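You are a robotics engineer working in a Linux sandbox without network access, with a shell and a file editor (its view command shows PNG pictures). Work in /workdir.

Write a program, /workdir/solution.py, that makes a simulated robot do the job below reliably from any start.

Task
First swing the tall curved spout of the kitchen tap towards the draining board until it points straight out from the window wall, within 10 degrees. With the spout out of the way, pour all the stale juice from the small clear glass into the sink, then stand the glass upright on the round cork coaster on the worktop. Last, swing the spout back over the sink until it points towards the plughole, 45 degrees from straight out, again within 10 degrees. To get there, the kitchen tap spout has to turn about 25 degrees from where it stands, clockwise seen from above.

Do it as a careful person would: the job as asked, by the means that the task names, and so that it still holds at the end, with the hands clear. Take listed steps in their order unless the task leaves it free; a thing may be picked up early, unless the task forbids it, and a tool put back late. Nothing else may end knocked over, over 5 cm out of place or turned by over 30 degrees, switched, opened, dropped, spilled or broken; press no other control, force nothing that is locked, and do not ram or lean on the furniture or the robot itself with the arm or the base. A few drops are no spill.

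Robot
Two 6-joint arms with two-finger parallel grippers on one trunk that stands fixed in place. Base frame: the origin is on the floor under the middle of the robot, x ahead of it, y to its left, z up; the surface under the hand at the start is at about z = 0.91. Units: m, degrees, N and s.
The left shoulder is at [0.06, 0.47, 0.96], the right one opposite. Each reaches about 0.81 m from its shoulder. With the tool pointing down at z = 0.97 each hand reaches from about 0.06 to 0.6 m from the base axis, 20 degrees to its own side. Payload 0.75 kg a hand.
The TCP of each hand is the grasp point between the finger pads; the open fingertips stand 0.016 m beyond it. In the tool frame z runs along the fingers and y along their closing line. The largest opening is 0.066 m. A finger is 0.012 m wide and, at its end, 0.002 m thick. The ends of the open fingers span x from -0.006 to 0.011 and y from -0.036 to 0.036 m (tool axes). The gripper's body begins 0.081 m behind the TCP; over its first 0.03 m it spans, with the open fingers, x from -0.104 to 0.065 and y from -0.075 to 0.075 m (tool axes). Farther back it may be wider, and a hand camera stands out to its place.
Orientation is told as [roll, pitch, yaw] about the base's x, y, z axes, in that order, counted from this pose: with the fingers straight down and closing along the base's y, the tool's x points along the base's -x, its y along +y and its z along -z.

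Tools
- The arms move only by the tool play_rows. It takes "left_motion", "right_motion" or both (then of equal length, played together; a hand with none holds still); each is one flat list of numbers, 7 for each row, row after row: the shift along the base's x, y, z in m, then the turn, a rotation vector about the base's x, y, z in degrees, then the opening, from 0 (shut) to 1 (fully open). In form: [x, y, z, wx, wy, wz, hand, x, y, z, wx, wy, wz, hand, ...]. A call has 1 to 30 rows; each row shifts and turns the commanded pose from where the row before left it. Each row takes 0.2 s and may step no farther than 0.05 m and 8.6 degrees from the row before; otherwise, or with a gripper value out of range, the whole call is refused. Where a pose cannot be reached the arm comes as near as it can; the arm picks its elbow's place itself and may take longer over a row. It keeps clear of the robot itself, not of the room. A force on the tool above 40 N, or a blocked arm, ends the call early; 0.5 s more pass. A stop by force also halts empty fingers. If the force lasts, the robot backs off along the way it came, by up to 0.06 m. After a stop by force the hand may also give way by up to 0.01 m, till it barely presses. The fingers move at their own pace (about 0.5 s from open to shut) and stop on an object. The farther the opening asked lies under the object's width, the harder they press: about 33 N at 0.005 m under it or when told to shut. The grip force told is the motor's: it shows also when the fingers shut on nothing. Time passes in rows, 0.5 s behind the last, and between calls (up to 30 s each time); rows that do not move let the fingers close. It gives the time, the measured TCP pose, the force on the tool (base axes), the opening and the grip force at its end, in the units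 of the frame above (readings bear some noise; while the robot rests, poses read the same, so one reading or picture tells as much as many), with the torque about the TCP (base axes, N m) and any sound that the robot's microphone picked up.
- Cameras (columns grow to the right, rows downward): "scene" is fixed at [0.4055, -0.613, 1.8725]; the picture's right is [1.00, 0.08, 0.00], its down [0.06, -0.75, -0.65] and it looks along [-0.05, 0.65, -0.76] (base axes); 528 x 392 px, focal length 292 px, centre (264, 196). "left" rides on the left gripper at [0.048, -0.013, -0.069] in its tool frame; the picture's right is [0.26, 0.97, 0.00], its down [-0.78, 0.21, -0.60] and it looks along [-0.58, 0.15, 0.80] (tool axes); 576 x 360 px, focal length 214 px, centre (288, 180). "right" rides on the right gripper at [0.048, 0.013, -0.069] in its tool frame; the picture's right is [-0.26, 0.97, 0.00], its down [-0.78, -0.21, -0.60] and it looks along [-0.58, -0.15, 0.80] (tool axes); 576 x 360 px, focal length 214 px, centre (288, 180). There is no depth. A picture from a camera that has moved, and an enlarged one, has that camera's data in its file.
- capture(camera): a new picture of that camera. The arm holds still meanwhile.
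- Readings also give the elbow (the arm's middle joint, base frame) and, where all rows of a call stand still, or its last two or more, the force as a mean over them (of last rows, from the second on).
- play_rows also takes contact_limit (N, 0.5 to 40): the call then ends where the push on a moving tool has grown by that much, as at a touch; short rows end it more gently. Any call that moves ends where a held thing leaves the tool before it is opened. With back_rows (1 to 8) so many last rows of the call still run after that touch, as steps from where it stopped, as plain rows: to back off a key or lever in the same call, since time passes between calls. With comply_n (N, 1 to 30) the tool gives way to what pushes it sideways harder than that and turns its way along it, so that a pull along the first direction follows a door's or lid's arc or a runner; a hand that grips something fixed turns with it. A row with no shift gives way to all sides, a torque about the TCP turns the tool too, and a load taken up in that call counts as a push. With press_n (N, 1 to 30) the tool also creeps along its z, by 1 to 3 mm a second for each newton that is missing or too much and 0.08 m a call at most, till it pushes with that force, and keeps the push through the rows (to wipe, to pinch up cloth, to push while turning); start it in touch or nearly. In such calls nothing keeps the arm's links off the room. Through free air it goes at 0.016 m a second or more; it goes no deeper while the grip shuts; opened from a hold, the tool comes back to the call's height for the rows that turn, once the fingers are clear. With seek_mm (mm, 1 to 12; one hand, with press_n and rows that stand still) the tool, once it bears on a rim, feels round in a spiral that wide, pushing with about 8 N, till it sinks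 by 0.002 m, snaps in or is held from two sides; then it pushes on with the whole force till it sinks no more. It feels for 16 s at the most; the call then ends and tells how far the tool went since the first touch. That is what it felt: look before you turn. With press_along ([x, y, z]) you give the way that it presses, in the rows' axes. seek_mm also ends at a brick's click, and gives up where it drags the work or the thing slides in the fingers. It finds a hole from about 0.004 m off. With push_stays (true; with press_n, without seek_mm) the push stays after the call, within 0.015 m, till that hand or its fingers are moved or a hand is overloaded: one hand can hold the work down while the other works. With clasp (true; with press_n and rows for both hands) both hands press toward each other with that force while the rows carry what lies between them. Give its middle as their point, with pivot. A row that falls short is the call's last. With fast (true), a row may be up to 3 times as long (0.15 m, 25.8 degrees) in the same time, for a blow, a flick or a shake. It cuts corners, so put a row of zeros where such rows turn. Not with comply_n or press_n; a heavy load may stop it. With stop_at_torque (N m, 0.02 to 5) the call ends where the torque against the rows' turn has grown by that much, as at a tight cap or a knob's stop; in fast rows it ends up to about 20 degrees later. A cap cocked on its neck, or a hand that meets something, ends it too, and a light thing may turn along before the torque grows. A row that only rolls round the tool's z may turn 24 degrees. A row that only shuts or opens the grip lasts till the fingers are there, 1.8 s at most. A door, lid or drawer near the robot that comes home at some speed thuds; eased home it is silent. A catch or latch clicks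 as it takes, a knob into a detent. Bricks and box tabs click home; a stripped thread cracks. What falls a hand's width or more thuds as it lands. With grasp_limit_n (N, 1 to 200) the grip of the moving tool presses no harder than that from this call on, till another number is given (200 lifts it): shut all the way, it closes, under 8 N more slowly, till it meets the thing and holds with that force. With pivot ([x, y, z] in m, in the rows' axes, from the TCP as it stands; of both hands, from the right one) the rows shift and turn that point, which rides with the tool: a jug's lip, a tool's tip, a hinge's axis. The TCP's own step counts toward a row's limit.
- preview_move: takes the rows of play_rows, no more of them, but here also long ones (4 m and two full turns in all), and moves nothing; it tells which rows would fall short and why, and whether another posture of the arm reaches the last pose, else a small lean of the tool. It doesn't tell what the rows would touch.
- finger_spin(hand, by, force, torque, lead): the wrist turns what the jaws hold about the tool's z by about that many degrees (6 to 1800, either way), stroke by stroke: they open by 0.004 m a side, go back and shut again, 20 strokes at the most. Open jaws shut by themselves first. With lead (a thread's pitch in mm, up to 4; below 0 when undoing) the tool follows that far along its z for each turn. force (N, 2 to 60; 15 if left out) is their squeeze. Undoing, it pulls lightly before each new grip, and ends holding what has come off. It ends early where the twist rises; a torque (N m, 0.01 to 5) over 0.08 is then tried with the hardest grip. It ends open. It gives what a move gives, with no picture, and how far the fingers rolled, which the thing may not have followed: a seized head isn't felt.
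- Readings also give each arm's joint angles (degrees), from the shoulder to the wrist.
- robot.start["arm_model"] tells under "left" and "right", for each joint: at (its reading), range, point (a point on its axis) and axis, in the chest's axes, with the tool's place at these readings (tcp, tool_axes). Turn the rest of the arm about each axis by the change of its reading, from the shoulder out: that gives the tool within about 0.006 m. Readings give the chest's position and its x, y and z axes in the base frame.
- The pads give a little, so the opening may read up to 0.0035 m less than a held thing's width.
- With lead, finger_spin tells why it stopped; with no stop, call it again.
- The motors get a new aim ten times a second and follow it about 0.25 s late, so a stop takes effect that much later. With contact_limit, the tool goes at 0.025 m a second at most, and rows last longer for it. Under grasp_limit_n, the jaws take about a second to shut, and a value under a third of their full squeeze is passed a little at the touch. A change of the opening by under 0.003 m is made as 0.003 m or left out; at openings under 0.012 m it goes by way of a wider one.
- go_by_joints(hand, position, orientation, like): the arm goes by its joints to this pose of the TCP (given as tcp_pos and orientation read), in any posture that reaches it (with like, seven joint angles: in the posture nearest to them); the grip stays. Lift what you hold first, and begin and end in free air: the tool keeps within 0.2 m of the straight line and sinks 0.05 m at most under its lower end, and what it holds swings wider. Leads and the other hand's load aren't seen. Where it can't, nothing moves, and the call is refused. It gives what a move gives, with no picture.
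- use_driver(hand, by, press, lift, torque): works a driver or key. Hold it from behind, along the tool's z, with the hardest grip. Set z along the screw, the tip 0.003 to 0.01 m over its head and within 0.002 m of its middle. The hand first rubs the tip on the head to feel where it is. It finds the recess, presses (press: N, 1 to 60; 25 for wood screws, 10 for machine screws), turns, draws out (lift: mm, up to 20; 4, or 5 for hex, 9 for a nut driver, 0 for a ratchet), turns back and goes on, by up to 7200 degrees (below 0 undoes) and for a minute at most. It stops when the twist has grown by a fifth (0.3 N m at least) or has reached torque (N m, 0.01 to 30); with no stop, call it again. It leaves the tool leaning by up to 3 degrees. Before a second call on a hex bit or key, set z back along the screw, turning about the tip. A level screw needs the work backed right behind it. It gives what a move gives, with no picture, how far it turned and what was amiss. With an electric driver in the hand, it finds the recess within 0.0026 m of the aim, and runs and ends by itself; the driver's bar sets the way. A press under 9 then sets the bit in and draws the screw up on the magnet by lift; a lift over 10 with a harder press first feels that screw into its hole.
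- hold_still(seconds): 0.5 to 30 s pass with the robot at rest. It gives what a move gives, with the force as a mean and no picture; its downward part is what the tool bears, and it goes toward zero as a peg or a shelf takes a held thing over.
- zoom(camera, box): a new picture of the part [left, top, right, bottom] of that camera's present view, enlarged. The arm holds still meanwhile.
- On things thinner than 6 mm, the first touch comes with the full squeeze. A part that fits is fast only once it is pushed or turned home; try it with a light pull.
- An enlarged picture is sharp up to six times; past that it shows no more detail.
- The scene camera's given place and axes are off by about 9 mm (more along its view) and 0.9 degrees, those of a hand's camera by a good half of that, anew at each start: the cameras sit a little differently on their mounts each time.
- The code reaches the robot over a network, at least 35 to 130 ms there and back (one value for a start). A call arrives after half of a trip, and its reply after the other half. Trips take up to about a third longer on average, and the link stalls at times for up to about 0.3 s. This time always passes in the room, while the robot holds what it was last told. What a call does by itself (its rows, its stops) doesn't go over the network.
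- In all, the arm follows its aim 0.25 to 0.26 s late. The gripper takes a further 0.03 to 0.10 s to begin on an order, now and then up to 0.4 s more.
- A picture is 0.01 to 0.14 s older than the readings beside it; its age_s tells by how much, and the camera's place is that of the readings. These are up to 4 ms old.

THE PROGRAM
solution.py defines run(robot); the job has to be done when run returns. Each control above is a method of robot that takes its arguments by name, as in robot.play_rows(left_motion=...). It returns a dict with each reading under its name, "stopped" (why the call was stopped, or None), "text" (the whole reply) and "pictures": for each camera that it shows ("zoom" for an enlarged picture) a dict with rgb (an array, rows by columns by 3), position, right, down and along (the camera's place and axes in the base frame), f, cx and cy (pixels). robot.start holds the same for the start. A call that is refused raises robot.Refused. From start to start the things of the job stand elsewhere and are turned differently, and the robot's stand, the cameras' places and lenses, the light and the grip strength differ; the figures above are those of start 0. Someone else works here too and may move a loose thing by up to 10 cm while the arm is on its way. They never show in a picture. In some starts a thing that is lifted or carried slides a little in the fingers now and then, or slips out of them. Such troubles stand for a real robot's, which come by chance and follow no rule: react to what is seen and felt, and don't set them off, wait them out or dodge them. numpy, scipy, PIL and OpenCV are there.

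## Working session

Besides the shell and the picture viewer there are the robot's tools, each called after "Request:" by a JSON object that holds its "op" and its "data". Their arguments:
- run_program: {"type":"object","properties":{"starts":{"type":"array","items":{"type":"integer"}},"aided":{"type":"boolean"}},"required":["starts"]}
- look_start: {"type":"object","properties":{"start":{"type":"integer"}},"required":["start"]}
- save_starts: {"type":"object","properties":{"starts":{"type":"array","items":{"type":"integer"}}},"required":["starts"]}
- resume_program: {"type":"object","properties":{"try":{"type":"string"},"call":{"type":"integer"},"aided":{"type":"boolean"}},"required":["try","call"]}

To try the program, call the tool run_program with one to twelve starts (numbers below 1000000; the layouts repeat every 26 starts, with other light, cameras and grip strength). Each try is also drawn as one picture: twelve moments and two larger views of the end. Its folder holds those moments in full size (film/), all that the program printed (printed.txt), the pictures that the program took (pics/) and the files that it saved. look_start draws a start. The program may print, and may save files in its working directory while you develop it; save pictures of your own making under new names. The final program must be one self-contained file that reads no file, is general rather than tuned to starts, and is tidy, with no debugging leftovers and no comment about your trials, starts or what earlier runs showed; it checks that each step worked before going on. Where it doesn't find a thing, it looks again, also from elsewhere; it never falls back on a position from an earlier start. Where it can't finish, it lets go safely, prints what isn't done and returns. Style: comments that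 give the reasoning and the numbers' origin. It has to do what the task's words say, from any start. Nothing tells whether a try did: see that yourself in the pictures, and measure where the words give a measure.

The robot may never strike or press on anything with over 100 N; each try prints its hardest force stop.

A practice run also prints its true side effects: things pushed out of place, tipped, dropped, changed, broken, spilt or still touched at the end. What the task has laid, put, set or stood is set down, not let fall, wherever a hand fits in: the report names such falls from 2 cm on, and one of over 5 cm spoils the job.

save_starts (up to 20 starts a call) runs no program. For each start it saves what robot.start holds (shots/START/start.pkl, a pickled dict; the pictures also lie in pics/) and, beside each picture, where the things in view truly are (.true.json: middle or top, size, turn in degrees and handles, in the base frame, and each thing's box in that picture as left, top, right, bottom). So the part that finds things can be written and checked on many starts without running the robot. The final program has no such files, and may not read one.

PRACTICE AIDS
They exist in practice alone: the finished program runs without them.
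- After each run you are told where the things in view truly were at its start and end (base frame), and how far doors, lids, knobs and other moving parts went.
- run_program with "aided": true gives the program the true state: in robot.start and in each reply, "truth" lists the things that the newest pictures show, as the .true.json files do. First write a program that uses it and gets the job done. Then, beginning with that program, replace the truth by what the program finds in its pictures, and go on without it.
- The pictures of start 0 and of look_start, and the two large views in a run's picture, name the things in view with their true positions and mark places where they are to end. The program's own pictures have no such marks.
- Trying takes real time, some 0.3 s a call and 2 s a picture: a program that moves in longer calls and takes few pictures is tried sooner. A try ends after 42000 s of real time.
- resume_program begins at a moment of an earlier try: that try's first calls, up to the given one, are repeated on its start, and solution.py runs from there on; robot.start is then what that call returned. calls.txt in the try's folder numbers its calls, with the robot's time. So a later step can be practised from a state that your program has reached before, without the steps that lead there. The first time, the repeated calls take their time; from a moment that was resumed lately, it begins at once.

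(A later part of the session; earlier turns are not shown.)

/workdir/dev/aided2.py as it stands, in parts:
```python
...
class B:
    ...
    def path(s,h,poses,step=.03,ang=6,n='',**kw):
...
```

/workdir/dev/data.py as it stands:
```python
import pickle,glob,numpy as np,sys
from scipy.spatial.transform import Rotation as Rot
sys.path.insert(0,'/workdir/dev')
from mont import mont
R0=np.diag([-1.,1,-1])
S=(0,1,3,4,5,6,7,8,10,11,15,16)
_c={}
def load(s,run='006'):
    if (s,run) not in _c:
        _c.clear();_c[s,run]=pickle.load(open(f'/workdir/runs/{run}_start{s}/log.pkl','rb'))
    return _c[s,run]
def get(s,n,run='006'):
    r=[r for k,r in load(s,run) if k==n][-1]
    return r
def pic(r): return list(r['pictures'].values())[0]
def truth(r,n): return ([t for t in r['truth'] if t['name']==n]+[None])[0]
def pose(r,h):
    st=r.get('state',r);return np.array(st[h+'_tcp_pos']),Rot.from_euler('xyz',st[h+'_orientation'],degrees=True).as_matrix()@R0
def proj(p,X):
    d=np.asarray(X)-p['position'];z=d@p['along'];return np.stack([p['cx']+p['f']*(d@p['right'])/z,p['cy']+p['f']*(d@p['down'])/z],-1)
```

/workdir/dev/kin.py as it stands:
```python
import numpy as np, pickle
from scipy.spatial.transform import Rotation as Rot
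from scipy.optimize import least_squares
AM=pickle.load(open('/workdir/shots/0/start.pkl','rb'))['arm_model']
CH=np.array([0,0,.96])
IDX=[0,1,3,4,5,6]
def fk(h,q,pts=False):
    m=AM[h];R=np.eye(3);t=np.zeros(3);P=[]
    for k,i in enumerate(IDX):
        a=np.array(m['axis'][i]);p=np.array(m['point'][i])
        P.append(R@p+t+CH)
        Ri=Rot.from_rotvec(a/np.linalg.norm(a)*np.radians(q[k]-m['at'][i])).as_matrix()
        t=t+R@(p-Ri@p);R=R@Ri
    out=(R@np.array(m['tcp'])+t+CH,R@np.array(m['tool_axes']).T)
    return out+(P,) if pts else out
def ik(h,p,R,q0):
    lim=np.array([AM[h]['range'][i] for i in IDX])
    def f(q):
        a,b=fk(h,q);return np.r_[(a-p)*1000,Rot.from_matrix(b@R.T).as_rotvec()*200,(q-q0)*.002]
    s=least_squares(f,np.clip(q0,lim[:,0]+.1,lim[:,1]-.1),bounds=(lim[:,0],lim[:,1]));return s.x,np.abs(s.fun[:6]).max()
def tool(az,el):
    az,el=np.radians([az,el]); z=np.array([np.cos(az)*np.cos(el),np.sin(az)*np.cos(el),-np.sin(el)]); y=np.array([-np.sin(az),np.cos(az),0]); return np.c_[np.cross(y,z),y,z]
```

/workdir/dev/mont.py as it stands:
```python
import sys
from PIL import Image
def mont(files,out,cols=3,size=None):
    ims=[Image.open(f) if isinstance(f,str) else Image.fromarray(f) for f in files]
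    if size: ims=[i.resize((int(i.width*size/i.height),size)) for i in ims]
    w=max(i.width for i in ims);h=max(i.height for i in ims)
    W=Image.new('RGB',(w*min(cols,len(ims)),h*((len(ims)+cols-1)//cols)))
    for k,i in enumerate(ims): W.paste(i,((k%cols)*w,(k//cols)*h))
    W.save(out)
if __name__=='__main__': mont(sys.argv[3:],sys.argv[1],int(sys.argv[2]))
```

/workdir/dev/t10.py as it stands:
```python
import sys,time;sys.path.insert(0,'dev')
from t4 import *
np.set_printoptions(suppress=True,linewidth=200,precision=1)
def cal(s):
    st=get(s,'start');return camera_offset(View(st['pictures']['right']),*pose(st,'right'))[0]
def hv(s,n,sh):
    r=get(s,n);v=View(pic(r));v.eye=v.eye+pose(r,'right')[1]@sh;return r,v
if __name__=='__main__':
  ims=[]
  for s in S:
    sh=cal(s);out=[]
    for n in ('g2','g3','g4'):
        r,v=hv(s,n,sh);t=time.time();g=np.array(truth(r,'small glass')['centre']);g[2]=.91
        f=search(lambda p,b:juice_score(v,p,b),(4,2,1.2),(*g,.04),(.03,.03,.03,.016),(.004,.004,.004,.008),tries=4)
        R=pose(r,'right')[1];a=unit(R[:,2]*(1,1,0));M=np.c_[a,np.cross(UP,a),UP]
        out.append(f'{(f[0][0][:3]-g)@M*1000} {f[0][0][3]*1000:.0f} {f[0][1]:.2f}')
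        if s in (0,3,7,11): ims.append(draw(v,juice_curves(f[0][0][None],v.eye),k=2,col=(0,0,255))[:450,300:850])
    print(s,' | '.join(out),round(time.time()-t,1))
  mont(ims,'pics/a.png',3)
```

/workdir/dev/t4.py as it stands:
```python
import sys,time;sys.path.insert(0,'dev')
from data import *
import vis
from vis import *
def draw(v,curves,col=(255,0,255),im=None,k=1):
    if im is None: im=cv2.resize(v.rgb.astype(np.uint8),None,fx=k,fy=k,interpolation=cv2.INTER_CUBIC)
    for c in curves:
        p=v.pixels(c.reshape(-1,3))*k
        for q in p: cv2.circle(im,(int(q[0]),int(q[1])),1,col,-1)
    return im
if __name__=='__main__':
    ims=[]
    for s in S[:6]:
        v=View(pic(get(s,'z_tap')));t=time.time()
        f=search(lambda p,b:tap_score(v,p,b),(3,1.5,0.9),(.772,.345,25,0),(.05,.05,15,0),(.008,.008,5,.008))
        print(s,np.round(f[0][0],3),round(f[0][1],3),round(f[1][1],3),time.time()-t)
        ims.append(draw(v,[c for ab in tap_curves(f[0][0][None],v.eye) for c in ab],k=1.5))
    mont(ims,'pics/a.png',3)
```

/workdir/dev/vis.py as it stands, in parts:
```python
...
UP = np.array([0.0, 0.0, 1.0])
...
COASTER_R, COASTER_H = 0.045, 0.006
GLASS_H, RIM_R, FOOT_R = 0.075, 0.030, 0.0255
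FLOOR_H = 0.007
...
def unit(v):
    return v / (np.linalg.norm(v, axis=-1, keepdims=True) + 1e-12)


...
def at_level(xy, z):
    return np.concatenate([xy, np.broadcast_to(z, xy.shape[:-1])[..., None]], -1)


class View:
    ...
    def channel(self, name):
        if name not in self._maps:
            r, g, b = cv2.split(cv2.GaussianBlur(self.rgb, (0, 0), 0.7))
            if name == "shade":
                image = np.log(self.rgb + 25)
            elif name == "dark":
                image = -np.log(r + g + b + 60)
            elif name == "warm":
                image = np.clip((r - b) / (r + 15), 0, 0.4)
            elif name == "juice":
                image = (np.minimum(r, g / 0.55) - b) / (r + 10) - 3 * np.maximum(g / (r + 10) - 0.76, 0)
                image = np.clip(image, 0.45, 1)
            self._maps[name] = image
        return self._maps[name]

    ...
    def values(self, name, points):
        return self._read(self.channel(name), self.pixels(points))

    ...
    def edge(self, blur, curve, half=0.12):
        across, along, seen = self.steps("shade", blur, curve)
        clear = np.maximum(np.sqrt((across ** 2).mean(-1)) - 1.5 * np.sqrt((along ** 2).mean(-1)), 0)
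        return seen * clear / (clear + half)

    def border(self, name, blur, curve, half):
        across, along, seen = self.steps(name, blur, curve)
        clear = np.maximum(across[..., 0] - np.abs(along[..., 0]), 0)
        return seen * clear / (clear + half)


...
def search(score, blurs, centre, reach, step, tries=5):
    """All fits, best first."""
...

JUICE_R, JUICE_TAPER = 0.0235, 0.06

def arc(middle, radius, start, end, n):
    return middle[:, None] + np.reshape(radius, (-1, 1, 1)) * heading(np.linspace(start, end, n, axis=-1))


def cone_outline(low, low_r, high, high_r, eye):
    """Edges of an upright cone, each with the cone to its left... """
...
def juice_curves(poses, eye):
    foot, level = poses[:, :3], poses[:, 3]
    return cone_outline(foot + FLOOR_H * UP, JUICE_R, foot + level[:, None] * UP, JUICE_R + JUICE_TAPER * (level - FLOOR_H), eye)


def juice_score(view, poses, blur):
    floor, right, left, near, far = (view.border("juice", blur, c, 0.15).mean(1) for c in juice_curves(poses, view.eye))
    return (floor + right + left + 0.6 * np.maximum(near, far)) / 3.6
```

View /workdir/pics/a.png

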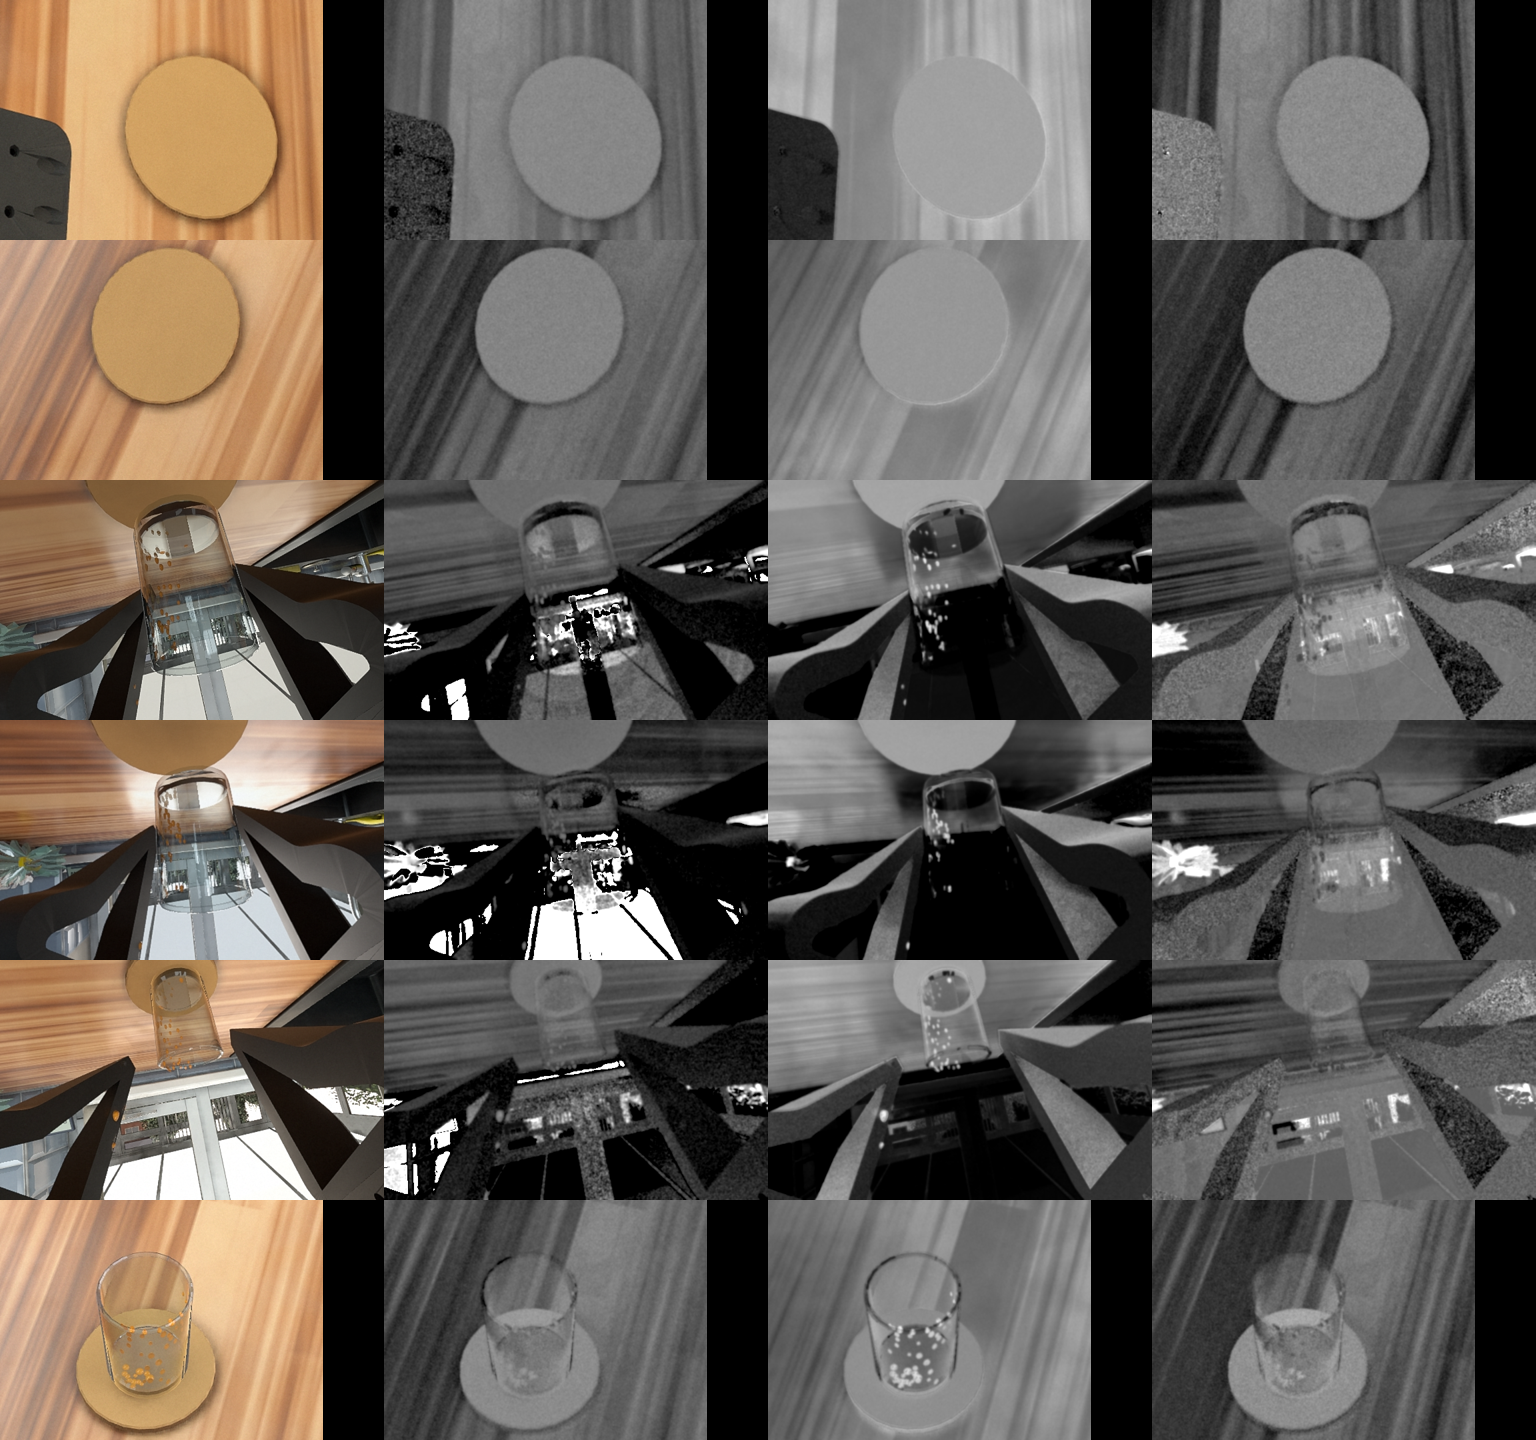

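```bash
cd /workdir && python - <<'EOF'
s=open('dev/vis.py').read()
s=s.replace('''            elif name == "warm":''','''            elif name == "cork":
                image = (g - b) / (np.maximum(r - b, 0.25 * r) + 10)
                image = np.clip(image, 0.25, 0.75)
            elif name == "pale":
                image = -np.clip((r - b) / (r + 10), 0, 0.6)
            elif name == "warm":''')
s=s.replace('JUICE_R, JUICE_TAPER = 0.0235, 0.06','JUICE_R, JUICE_TAPER = 0.0242, 0.06')
s=s.replace("return (floor + right + left + 0.6 * np.maximum(near, far)) / 3.6","return (floor + right + left + np.maximum(0.8 * near, 0.5 * far)) / 3.8")
s=s.replace("foot, level = poses[:, :3], poses[:, 3]","foot, level = poses[:, :3], np.clip(poses[:, 3], 0.02, 0.07)")
s+='''

def coaster_score(view, poses, blur):
    ring = arc(poses, COASTER_R, 0, 360, 41)
    warm = view.values("warm", arc(poses, 0.85 * COASTER_R, 0, 360, 41)[:, 1:])[..., 0] > 0.25
    return (warm * (2 * view.border("cork", blur, ring, 0.04) + view.edge(blur, ring))).mean(1) / 3


def empty_curves(foot, eye):
    floor = arc(foot + FLOOR_H * UP, JUICE_R, 0, 360, 31)
    _, right, left, _, _ = cone_outline(foot, FOOT_R, foot + GLASS_H * UP, RIM_R, eye)
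    return floor, right, left, arc(foot + GLASS_H * UP, RIM_R, 0, 360, 31)


def empty_score(view, foot, blur):
    floor, right, left, rim = empty_curves(foot, view.eye)
    return (2 * view.border("pale", blur, floor, 0.06).mean(1) + view.edge(blur, rim, 0.06).mean(1)
            + (view.edge(blur, right, 0.06).mean(1) + view.edge(blur, left, 0.06).mean(1)) / 2) / 4
'''
open('dev/vis.py','w').write(s)
EOF
cat > dev/t12.py <<'EOF'
import sys,time,json;sys.path.insert(0,'dev')
from t10 import *
E=[]
for s in range(40):
    st=pickle.load(open(f'shots/{s}/start.pkl','rb'));v=View(st['pictures']['scene'])
    T={t['name']:t for f in glob.glob(f'shots/{s}/pics/*.true.json') for t in (lambda j:j if isinstance(j,list) else j['things'])(json.load(open(f)))}
    t=time.time()
    f=search(lambda p,b:coaster_score(v,at_level(p,.916),b),(1.5,.9),(.5,-.1),(.3,.7),(.006,.006),5)
    e=(f[0][0]-T['coaster']['centre'][:2])*1000 if 'coaster' in T else None
    sec=max([x[1] for x in f if np.linalg.norm(x[0]-f[0][0])>.04]+[0])
    t1=time.time()-t
    def js(p,b): return juice_score(v,np.c_[p[:,:2],np.full(len(p),.91),np.full(len(p),.04)],b)
    g=search(js,(1.5,.9),(.5,-.1),(.3,.7),(.006,.006),5)
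    e2=(g[0][0]-T['small glass']['centre'][:2])*1000 if 'small glass' in T else None
    sec2=max([x[1] for x in g if np.linalg.norm(x[0]-g[0][0])>.04]+[0])
    print(s,e,f'{f[0][1]:.2f} {sec:.2f} {t1:.1f}|',e2,f'{g[0][1]:.2f} {sec2:.2f}')
EOF
python dev/t12.py
```

```text
0 [281.2 806.7] 0.43 0.40 0.3| [18.  14.5] 0.37 0.16
1 [-9.   9.3] 0.57 0.36 0.3| [-16.1   7.7] 0.35 0.00
2 [ 6.1 -5.5] 0.60 0.34 0.3| [ 4.8 -9.3] 0.47 0.17
3 [7.7 6. ] 0.58 0.34 0.3| [9.7 0.4] 0.42 0.12
4 [-7.3 13.5] 0.58 0.44 0.3| [-1.7  3.5] 0.35 0.20
5 [-5.6 20.3] 0.49 0.39 0.3| [-5.3 16.4] 0.23 0.16
6 [  5.1 -18.4] 0.50 0.45 0.3| [  9.6 -24.4] 0.43 0.16
7 [-5.  13.3] 0.40 0.40 0.3| [-3.4  8.8] 0.37 0.13
8 [ 8.8 18.9] 0.62 0.35 0.3| [16.9 -4.9] 0.36 0.00
9 [-20.8 -15.4] 0.57 0.37 0.3| [-20.5 -10.6] 0.51 0.18
10 [4.8 5.2] 0.62 0.49 0.3| [4.7 0.5] 0.42 0.00
11 [-10.5  -6.9] 0.56 0.40 0.3| [-13.9  -5.5] 0.43 0.00
12 [  3.  -20.4] 0.47 0.42 0.3| [  6.6 -23. ] 0.35 0.00
13 [  1.8 -17.7] 0.55 0.44 0.3| [ 2.2 -0.5] 0.44 0.12
14 [-18.6  14.1] 0.50 0.34 0.3| [-17.2  13.7] 0.45 0.00
15 [  3.5 -12.2] 0.53 0.32 0.3| [  4.4 -11.1] 0.43 0.14
16 [-1. -2.] 0.54 0.46 0.3| [ 0.1 -8.8] 0.37 0.16
17 [ 5.6 17.6] 0.51 0.41 0.3| [ 5.2 14.2] 0.47 0.26
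18 [11.7  3.7] 0.46 0.44 0.3| [ 2.  20.2] 0.33 0.16
19 [ -3.5 -15.5] 0.50 0.42 0.3| [ -3.5 -24.8] 0.34 0.18
20 [  7.2 -20.6] 0.44 0.35 0.3| [  4.9 -19.6] 0.36 0.24
21 [284.  254.8] 0.30 0.28 0.3| [2.  4.6] 0.30 0.20
22 [-34.1  33.2] 0.38 0.33 0.3| [-28.1  24. ] 0.35 0.00
23 [-18.4  29. ] 0.52 0.34 0.3| [-16.5  28.5] 0.40 0.19
24 [ -5.9 -21.1] 0.62 0.42 0.3| [ -2.4 -16.6] 0.44 0.17
25 [229.8 943.5] 0.53 0.46 0.3| [-36.   16.6] 0.42 0.18
26 [-7.8 14.9] 0.49 0.43 0.3| [2.  7.8] 0.20 0.10
27 [-26.4  23.8] 0.56 0.41 0.2| [-18.3  12.7] 0.37 0.00
28 [360.5 780.1] 0.51 0.43 0.3| [-14.   -5.9] 0.40 0.19
29 [ 9.  -0.5] 0.57 0.29 0.3| [ 9.2 -5. ] 0.41 0.15
30 [11.5 21. ] 0.57 0.39 0.2| [12.1 13.2] 0.37 0.17
31 [18.5 -1.3] 0.51 0.34 0.3| [17.8 -2.8] 0.37 0.20
32 [-0.7 21.5] 0.49 0.41 0.3| [-1.3 15.4] 0.47 0.00
33 [351.4 796.4] 0.49 0.43 0.3| [3.5 3.9] 0.39 0.20
34 [ -1.7 -21.5] 0.62 0.38 0.2| [  9.3 -39.1] 0.34 0.18
35 [ -1.3 -11.1] 0.49 0.37 0.3| [  3.2 -14.9] 0.46 0.00
36 [-21.8   2.5] 0.62 0.31 0.3| [-23.3   1.4] 0.36 0.20
37 [30.3  3. ] 0.49 0.40 0.3| [21.7 19.4] 0.37 0.25
38 [  9.9 -12.5] 0.50 0.40 0.3| [ 16.3 -21.1] 0.45 0.26
39 [ 11.2 -15.6] 0.52 0.42 0.2| [  8.8 -15.4] 0.45 0.00
```

```bash
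cd /workdir && cat > dev/t13.py <<'EOF'
import sys;sys.path.insert(0,'dev')
from kin import *
np.set_printoptions(suppress=True,linewidth=200,precision=0)
UP=np.array([0,0,1.])
def hd(a): return np.array([np.cos(np.radians(a)),np.sin(np.radians(a)),0])
def rot(a,d): return Rot.from_rotvec(np.asarray(a)*np.radians(d)).as_matrix()
BODY=np.array([[x,y,z] for x in(-.104,.065) for y in(-.075,.075) for z in(-.081,-.111)]+[[.075,.013+y,-.069] for y in(-.025,.025)])
def run(lip,EL,psi,k,rise,show=False):
    lip=np.array(lip);az=np.degrees(np.arctan2(lip[1]+.47,lip[0]-.06))
    def pp(th):
        Q=rot(hd(az+psi),th);z=Q@tool(az,EL)[:,2];Q=rot(UP,k*(az-np.degrees(np.arctan2(z[1],z[0]))))@Q
        return lip+UP*rise*max(0,th-90)/30-Q@(hd(az+psi-90)*.03+UP*.035),Q@tool(az,EL),Q
    q=np.array([az,10,80,0,20,0.]);Q=[];low=[]
    for th in range(0,126,5):
        p,R,T=pp(th);q,e=ik('right',p,R,q);P=fk('right',q,1)[2];Q.append(q)
        low.append([(p+BODY@R.T)[:,2].min(),P[3][2],P[4][2]])
        if show and th%15==0: print(th,q,np.round(p*1000),np.array(low[-1])*1000,'mouth az',np.degrees(np.arctan2(T[1,2],T[0,2])).round(),e>1)
    Q=np.array(Q);print(lip*1000,EL,psi,k,'J3min',Q[:,2].min().round(),'J5min',np.abs(Q[:,4]).min().round(),'maxstep',np.abs(np.diff(Q,axis=0)).max(0),'low',np.min(low,0)*1000)
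if __name__=='__main__':
    run((.53,.013,1.015),42,18,.7,.015,True)
    for lip in ((.505,-.005,1.015),(.505,-.005,1.0)):
      for EL in (42,45):
        for psi in (10,18,25):
            for k in (.5,.7,.9):
                run(lip,EL,psi,k,.015)
    for g in ((.28,-.26),(.28,-.01),(.41,-.26),(.41,-.01),(.27,-.36),(.335,-.44),(.5,-.44),(.6,-.4),(.5,-.21),(.3,.09)):
        g=np.r_[g,.95];az=np.degrees(np.arctan2(g[1]+.47,g[0]-.06))
        print(g*1000,[ik('right',g-hd(az)*b+UP*u,tool(az,el),np.array([az,0,110,0,20,0.]))[0][[1,2,4]] for el in (42,46) for b,u in ((0,0),(.08,.015))])
EOF
python dev/t13.py
```

```text
0 [49. 35. 65. -5. 31.  6.] [503.  26. 980.] [ 970. 1132. 1114.] mouth az 0.0 False
15 [49. 37. 59.  1. 39. 18.] [499.  35. 989.] [ 984. 1141. 1130.] mouth az -36.0 False
30 [48. 39. 55.  7. 41. 32.] [ 500.   45. 1000.] [ 985. 1144. 1138.] mouth az -46.0 False
45 [47. 38. 55. 15. 37. 42.] [ 504.   51. 1011.] [ 988. 1145. 1138.] mouth az -55.0 False
60 [46. 37. 60. 28. 29. 44.] [ 509.   53. 1023.] [ 992. 1142. 1130.] mouth az -62.0 False
75 [44. 35. 66. 54. 22. 31.] [ 513.   51. 1035.] [ 997. 1133. 1114.] mouth az -67.0 False
90 [42. 34. 72. 95. 21.  1.] [ 518.   46. 1045.] [ 971. 1119. 1091.] mouth az -69.0 False
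105 [ 41.  34.  76. 124.  29. -16.] [ 521.   38. 1061.] [ 955. 1105. 1070.] mouth az -70.0 False
120 [ 40.  35.  79. 140.  40. -20.] [ 525.   27. 1073.] [ 939. 1088. 1046.] mouth az -70.0 False
[ 530.   13. 1015.] 42 18 0.7 J3min 54.0 J5min 20.0 maxstep [ 1.  1.  2. 14.  4. 10.] low [ 935. 1081. 1038.]
[ 505.   -5. 1015.] 42 10 0.5 J3min 71.0 J5min 26.0 maxstep [1. 1. 1. 9. 3. 5.] low [ 932. 1072. 1022.]
[ 505.   -5. 1015.] 42 10 0.7 J3min 70.0 J5min 15.0 maxstep [ 0.  1.  2. 17.  4. 13.] low [ 932. 1075. 1022.]
[ 505.   -5. 1015.] 42 10 0.9 J3min 69.0 J5min 3.0 maxstep [ 0.  1.  2. 85.  5. 81.] low [ 932. 1076. 1022.]
[ 505.   -5. 1015.] 42 18 0.5 J3min 68.0 J5min 27.0 maxstep [1. 1. 2. 8. 3. 4.] low [ 935. 1083. 1038.]
[ 505.   -5. 1015.] 42 18 0.7 J3min 67.0 J5min 19.0 maxstep [ 1.  1.  2. 14.  4. 10.] low [ 935. 1088. 1038.]
[ 505.   -5. 1015.] 42 18 0.9 J3min 66.0 J5min 5.0 maxstep [ 0.  1.  2. 60.  5. 56.] low [ 935. 1089. 1038.]
[ 505.   -5. 1015.] 42 25 0.5 J3min 64.0 J5min 26.0 maxstep [1. 1. 2. 7. 4. 3.] low [ 939. 1091. 1052.]
[ 505.   -5. 1015.] 42 25 0.7 J3min 63.0 J5min 24.0 maxstep [ 1.  1.  3. 13.  4.  9.] low [ 939. 1098. 1052.]
[ 505.   -5. 1015.] 42 25 0.9 J3min 61.0 J5min 6.0 maxstep [ 0.  1.  3. 41.  5. 38.] low [ 939. 1100. 1052.]
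[ 505.   -5. 1015.] 45 10 0.5 J3min 68.0 J5min 29.0 maxstep [1. 1. 1. 9. 3. 5.] low [ 930. 1067. 1016.]
[ 505.   -5. 1015.] 45 10 0.7 J3min 67.0 J5min 16.0 maxstep [ 0.  1.  2. 17.  4. 13.] low [ 930. 1070. 1016.]
[ 505.   -5. 1015.] 45 10 0.9 J3min 66.0 J5min 4.0 maxstep [ 0.  1.  2. 76.  5. 72.] low [ 930. 1071. 1016.]
[ 505.   -5. 1015.] 45 18 0.5 J3min 64.0 J5min 32.0 maxstep [1. 1. 2. 8. 3. 4.] low [ 933. 1077. 1032.]
[ 505.   -5. 1015.] 45 18 0.7 J3min 64.0 J5min 21.0 maxstep [ 1.  1.  2. 14.  4. 10.] low [ 933. 1082. 1032.]
[ 505.   -5. 1015.] 45 18 0.9 J3min 62.0 J5min 5.0 maxstep [ 0.  1.  2. 57.  5. 53.] low [ 933. 1084. 1032.]
[ 505.   -5. 1015.] 45 25 0.5 J3min 60.0 J5min 31.0 maxstep [1. 1. 3. 7. 4. 3.] low [ 936. 1085. 1045.]
[ 505.   -5. 1015.] 45 25 0.7 J3min 60.0 J5min 25.0 maxstep [ 1.  1.  3. 13.  4.  9.] low [ 936. 1092. 1045.]
[ 505.   -5. 1015.] 45 25 0.9 J3min 58.0 J5min 7.0 maxstep [ 0.  1.  3. 45.  5. 42.] low [ 936. 1095. 1045.]
[ 505.   -5. 1000.] 42 10 0.5 J3min 73.0 J5min 25.0 maxstep [ 1.  1.  1. 10.  3.  5.] low [ 917. 1060. 1007.]
[ 505.   -5. 1000.] 42 10 0.7 J3min 72.0 J5min 14.0 maxstep [ 0.  1.  2. 18.  4. 14.] low [ 917. 1063. 1007.]
[ 505.   -5. 1000.] 42 10 0.9 J3min 71.0 J5min 2.0 maxstep [ 0.  1.  2. 66.  5. 61.] low [ 917. 1064. 1007.]
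[ 505.   -5. 1000.] 42 18 0.5 J3min 70.0 J5min 24.0 maxstep [1. 1. 2. 8. 3. 4.] low [ 920. 1071. 1023.]
[ 505.   -5. 1000.] 42 18 0.7 J3min 69.0 J5min 19.0 maxstep [ 1.  1.  2. 15.  4. 11.] low [ 920. 1076. 1023.]
[ 505.   -5. 1000.] 42 18 0.9 J3min 68.0 J5min 4.0 maxstep [ 0.  1.  2. 51.  5. 47.] low [ 920. 1078. 1023.]
[ 505.   -5. 1000.] 42 25 0.5 J3min 66.0 J5min 24.0 maxstep [1. 1. 2. 7. 4. 3.] low [ 924. 1080. 1037.]
[ 505.   -5. 1000.] 42 25 0.7 J3min 65.0 J5min 23.0 maxstep [ 1.  1.  2. 13.  4.  9.] low [ 924. 1086. 1037.]
[ 505.   -5. 1000.] 42 25 0.9 J3min 64.0 J5min 6.0 maxstep [ 0.  1.  3. 49.  5. 46.] low [ 924. 1089. 1037.]
[ 505.   -5. 1000.] 45 10 0.5 J3min 69.0 J5min 28.0 maxstep [ 1.  1.  1. 10.  3.  5.] low [ 915. 1055. 1001.]
[ 505.   -5. 1000.] 45 10 0.7 J3min 69.0 J5min 16.0 maxstep [ 0.  1.  2. 18.  4. 14.] low [ 915. 1058. 1001.]
[ 505.   -5. 1000.] 45 10 0.9 J3min 67.0 J5min 3.0 maxstep [ 0.  1.  2. 70.  5. 66.] low [ 915. 1059. 1001.]
[ 505.   -5. 1000.] 45 18 0.5 J3min 67.0 J5min 30.0 maxstep [1. 1. 2. 8. 3. 4.] low [ 918. 1066. 1017.]
[ 505.   -5. 1000.] 45 18 0.7 J3min 66.0 J5min 20.0 maxstep [ 1.  1.  2. 15.  4. 11.] low [ 918. 1070. 1017.]
[ 505.   -5. 1000.] 45 18 0.9 J3min 64.0 J5min 5.0 maxstep [ 0.  1.  2. 51.  5. 47.] low [ 918. 1072. 1017.]
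[ 505.   -5. 1000.] 45 25 0.5 J3min 63.0 J5min 29.0 maxstep [1. 1. 2. 7. 4. 3.] low [ 921. 1074. 1030.]
[ 505.   -5. 1000.] 45 25 0.7 J3min 62.0 J5min 24.0 maxstep [ 1.  1.  3. 13.  4.  9.] low [ 921. 1080. 1030.]
[ 505.   -5. 1000.] 45 25 0.9 J3min 60.0 J5min 7.0 maxstep [ 0.  1.  3. 48.  5. 45.] low [ 921. 1083. 1030.]
[ 280. -260.  950.] [array([-29., 153.,   8.]), array([-55., 161.,  27.]), array([-28., 150.,  14.]), array([-53., 158.,  31.])]
[280. -10. 950.] [array([ 10., 113.,   9.]), array([ -5., 129.,   9.]), array([ 10., 110.,  16.]), array([ -5., 126.,  15.])]
[ 410. -260.  950.] [array([ -7., 135.,   5.]), array([-26., 147.,  10.]), array([ -7., 132.,  11.]), array([-25., 144.,  16.])]
[410. -10. 950.] [array([21., 96., 15.]), array([  6., 114.,  11.]), array([22., 93., 22.]), array([  7., 111.,  18.])]
[ 270. -360.  950.] [array([-49., 162.,  19.]), array([-82., 165.,  49.]), array([-47., 159.,  24.]), array([-78., 163.,  51.])]
[ 335. -440.  950.] [array([-36., 157.,  11.]), array([-66., 163.,  35.]), array([-35., 154.,  17.]), array([-63., 161.,  38.])]
[ 500. -440.  950.] [array([ -2., 128.,   6.]), array([-18., 142.,   9.]), array([ -1., 125.,  12.]), array([-18., 139.,  15.])]
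[ 600. -400.  950.] [array([ 15., 105.,  12.]), array([  1., 122.,  10.]), array([ 16., 102.,  19.]), array([  1., 119.,  16.])]
[ 500. -210.  950.] [array([ 10., 113.,   9.]), array([ -5., 129.,   9.]), array([ 10., 110.,  16.]), array([ -5., 126.,  15.])]
[300.  90. 950.] [array([26., 87., 19.]), array([ 11., 107.,  13.]), array([27., 84., 25.]), array([ 12., 104.,  20.])]
```

```bash
cd /workdir && cat > dev/t14.py <<'EOF'
import sys,time,json;sys.path.insert(0,'dev')
from t10 import *
ims=[]
for s in S:
    sh=cal(s);out=[]
    r,v=hv(s,'c4',sh);g=np.array(truth(r,'small glass')['centre']);g[2]=.916;c=np.array(truth(get(s,'end'),'coaster')['centre']);c[2]=.916
    R=pose(r,'right')[1];a=unit(R[:,2]*(1,1,0));M=np.c_[a,np.cross(UP,a),UP]
    t=time.time()
    f=search(lambda p,b:empty_score(v,p,b),(3,1.5,.9),g,(.05,.05,.015),(.004,.004,.004),tries=6)
    sec=max([x[1] for x in f if np.linalg.norm(x[0]-f[0][0])>.015]+[0])
    out.append(f'{(f[0][0]-g)@M*1000} {f[0][1]:.2f} {sec:.2f} {time.time()-t:.1f}')
    k=search(lambda p,b:coaster_score(v,p,b),(3,1.5,.9),c,(.05,.05,.015),(.004,.004,.004),tries=4)
    out.append(f'{(k[0][0]-c)@M*1000} {k[0][1]:.2f}')
    ims.append(draw(v,list(empty_curves(f[0][0][None],v.eye))+[arc(k[0][0][None],.045,0,360,41)],k=2,col=(0,0,255))[:400,350:750])
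    r,v=hv(s,'c1',sh)
    k=search(lambda p,b:coaster_score(v,p,b),(4,2,1.2),c,(.05,.05,.015),(.004,.004,.004),tries=4)
    out.append(f'{(k[0][0]-c)@M*1000} {k[0][1]:.2f}')
    v=View(pic(get(s,'end')))
    f=search(lambda p,b:empty_score(v,at_level(p,.916),b),(4,2,1.2),g[:2],(.08,.08),(.002,.002),tries=6)
    sec=max([x[1] for x in f if np.linalg.norm(x[0]-f[0][0])>.015]+[0])
    k=search(lambda p,b:coaster_score(v,at_level(p,.916),b),(4,2,1.2),g[:2],(.08,.08),(.002,.002),tries=4)
    out.append(f'{((f[0][0]-k[0][0])-(g-c)[:2])*1000} {f[0][1]:.2f} {sec:.2f} {k[0][1]:.2f}')
    ims.append(draw(v,list(empty_curves(at_level(f[0][0][None],.916),v.eye))+[arc(at_level(k[0][0][None],.916),.045,0,360,41)],col=(0,0,255))[:,64:464])
    print(s,' | '.join(out))
mont(ims,'pics/a.png',6,330)
EOF
python dev/t14.py
```

```text
0 [ 0.1 -2.7 -0.4] 0.48 0.39 0.2 | [-1.  -3.9 -1.6] 0.35 | [ 34.3 -15.   10. ] 0.20 | [-0.9 -1.8] 0.42 0.24 0.50
1 [-12.4  -2.2  18. ] 0.38 0.35 0.2 | [ 2.8 -4.7  8.5] 0.22 | [ 5.4 -6.3  3.1] 0.20 | [ 1.3 -1.1] 0.41 0.22 0.48
3 [1.4 2.6 4. ] 0.53 0.35 0.2 | [0.  0.4 2.5] 0.31 | [1.6 0.9 0.6] 0.22 | [-0.8 -0. ] 0.40 0.17 0.55
4 [-1.3 -0.4 -1.2] 0.49 0.36 0.2 | [-2.9 -1.1 -3.4] 0.30 | [ 8.4 -0.3 -5. ] 0.20 | [ 0.8 -0.2] 0.37 0.15 0.49
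5 [0.7 1.4 2.8] 0.50 0.37 0.2 | [0.7 0.6 0.7] 0.33 | [ 26.  -2. -10.] 0.17 | [ 2.3 -1.7] 0.49 0.00 0.57
6 [ 2.7 -1.1 -3.8] 0.53 0.40 0.2 | [-0.9 -2.3 -4.1] 0.30 | [ 0.4 -4.9 -3.5] 0.16 | [0.8 1.1] 0.40 0.00 0.49
7 [ 2.9 -2.2 -7.8] 0.59 0.38 0.2 | [ 0.7 -2.6 -9. ] 0.28 | [ 2.1 -1.4 -7.1] 0.15 | [ 0.5 -0.4] 0.44 0.00 0.43
8 [ 5.3  0.1 -0.5] 0.49 0.40 0.2 | [0.2 0.1 2. ] 0.32 | [0.3 0.7 1. ] 0.24 | [0.2 0.2] 0.41 0.18 0.59
10 [  2.6  -1.1 -12.4] 0.34 0.32 0.2 | [-2.6  7.3 -6.3] 0.28 | [-1.7  4.9 -5.4] 0.33 | [ 0.8 -1.9] 0.40 0.00 0.59
11 [ 0.7 -0.5 -2.3] 0.56 0.37 0.2 | [ 2.6 -0.7 -5.1] 0.37 | [-0.6 -0.2 -3.8] 0.16 | [-0.4  0. ] 0.38 0.00 0.55
15 [ 0.6 -2.1 -4.2] 0.51 0.32 0.2 | [-1.5 -0.5 -5.8] 0.29 | [-1.2 -1.  -4.9] 0.17 | [ 0.1 -1.5] 0.43 0.00 0.40
16 [ -0.1 -10.9 -11.4] 0.51 0.36 0.2 | [ -8.2  -7.  -10.2] 0.24 | [ 1.8 -9.4 -8.8] 0.16 | [-0.6  1.4] 0.44 0.19 0.53
```

View /workdir/pics/a.png

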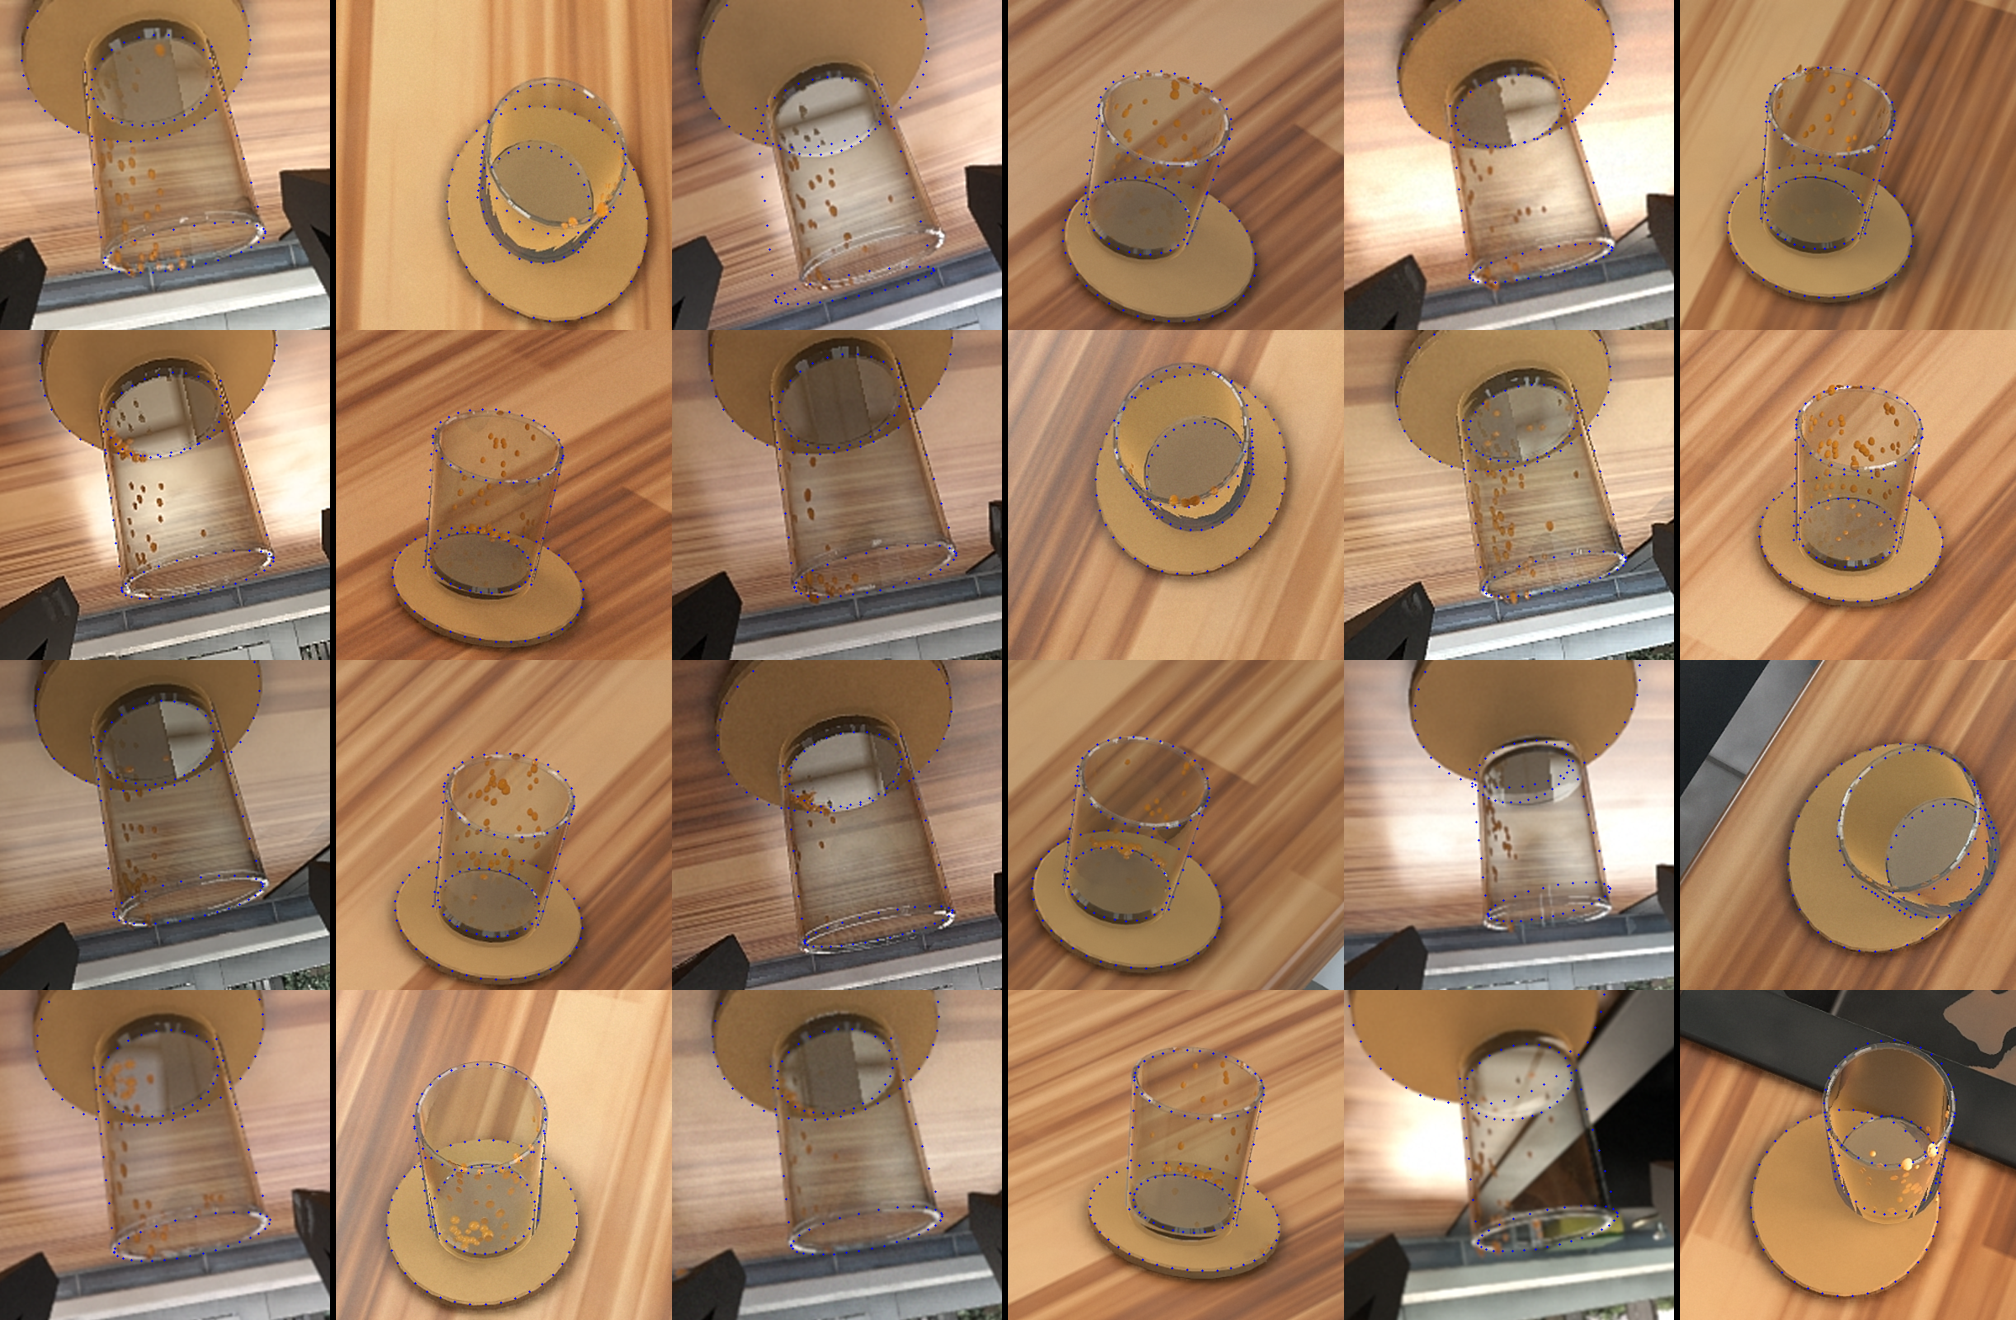

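```bash
cd /workdir && python - <<'EOF'
import sys;sys.path.insert(0,'dev')
from data import *
r=get(0,'g3');print([k for k in r]);print(r['text'][:600]);print({k:v for k,v in r['state'].items()})
print(pic(r).keys())
print([k for k in get(0,'start')])
EOF
cat runs/006_start0/calls.txt | head -12; ls runs/006_start0
```

```text
['stopped', 'text', 'taken', 'truth', 'pictures', 'state']
taken
{'stopped': None, 't': 28.9, 'left_tcp_pos': [0.4654, 0.3437, 1.2331], 'left_orientation': [-46.1, -87.3, 29.3], 'left_force': [8.5, -3.9, -0.7], 'left_wrist_torque': [0.0, -0.18, 0.09], 'left_opening': 0.066, 'left_grasp_force': 0.2, 'left_joint angles': [17.7, -25.3, 0.0, 118.5, -149.7, 1.6, 151.6], 'left_elbow': [-0.0107, 0.4932, 1.2569], 'right_tcp_pos': [0.3231, -0.2513, 0.953], 'right_orientation': [-0.1, -47.8, 40.0], 'right_force': [-8.4, -5.9, 0.8], 'right_wrist_torque': [-0.29, 0.24, 0.05], 'right_opening': 0.066, 'right_grasp_force': 0.1, 'right_joint angles': [39.7, -20.6, 0.0, 146.2, 1.8, 6.6, -2.0], 'right_elbow': [0.022, -0.502, 1.2619], "right joints allow a turn about the tool's z of": [180.0, -180.0], 'chest position': [-0.0002, 0.0, 0.9599], 'chest axes': [[1.0, 0.0, 0.0], [0.0, 1.0, 0.0], [0.0, 0.0, 1.0]]}
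dict_keys(['position', 'right', 'down', 'along', 'f', 'cx', 'cy', 'age_s', 'rgb'])
['stopped', 'text', 't', 'left_tcp_pos', 'left_orientation', 'left_force', 'left_wrist_torque', 'left_opening', 'left_grasp_force', 'left_joint angles', 'left_elbow', 'right_tcp_pos', 'right_orientation', 'right_force', 'right_wrist_torque', 'right_opening', 'right_grasp_force', 'right_joint angles', 'right_elbow', 'chest position', 'chest axes', 'truth', 'pictures', 'arm_model']
1 0.1 s zoom
2 0.3 s zoom
3 0.4 s zoom
4 0.5 s zoom
5 0.6 s zoom
6 0.7 s zoom
7 3.5 s play_rows
8 4.3 s play_rows
9 4.4 s capture
10 6.0 s play_rows
11 6.8 s play_rows
12 6.9 s capture
calls.txt
film
film.png
log.pkl
pics
printed.txt
solution.py
```

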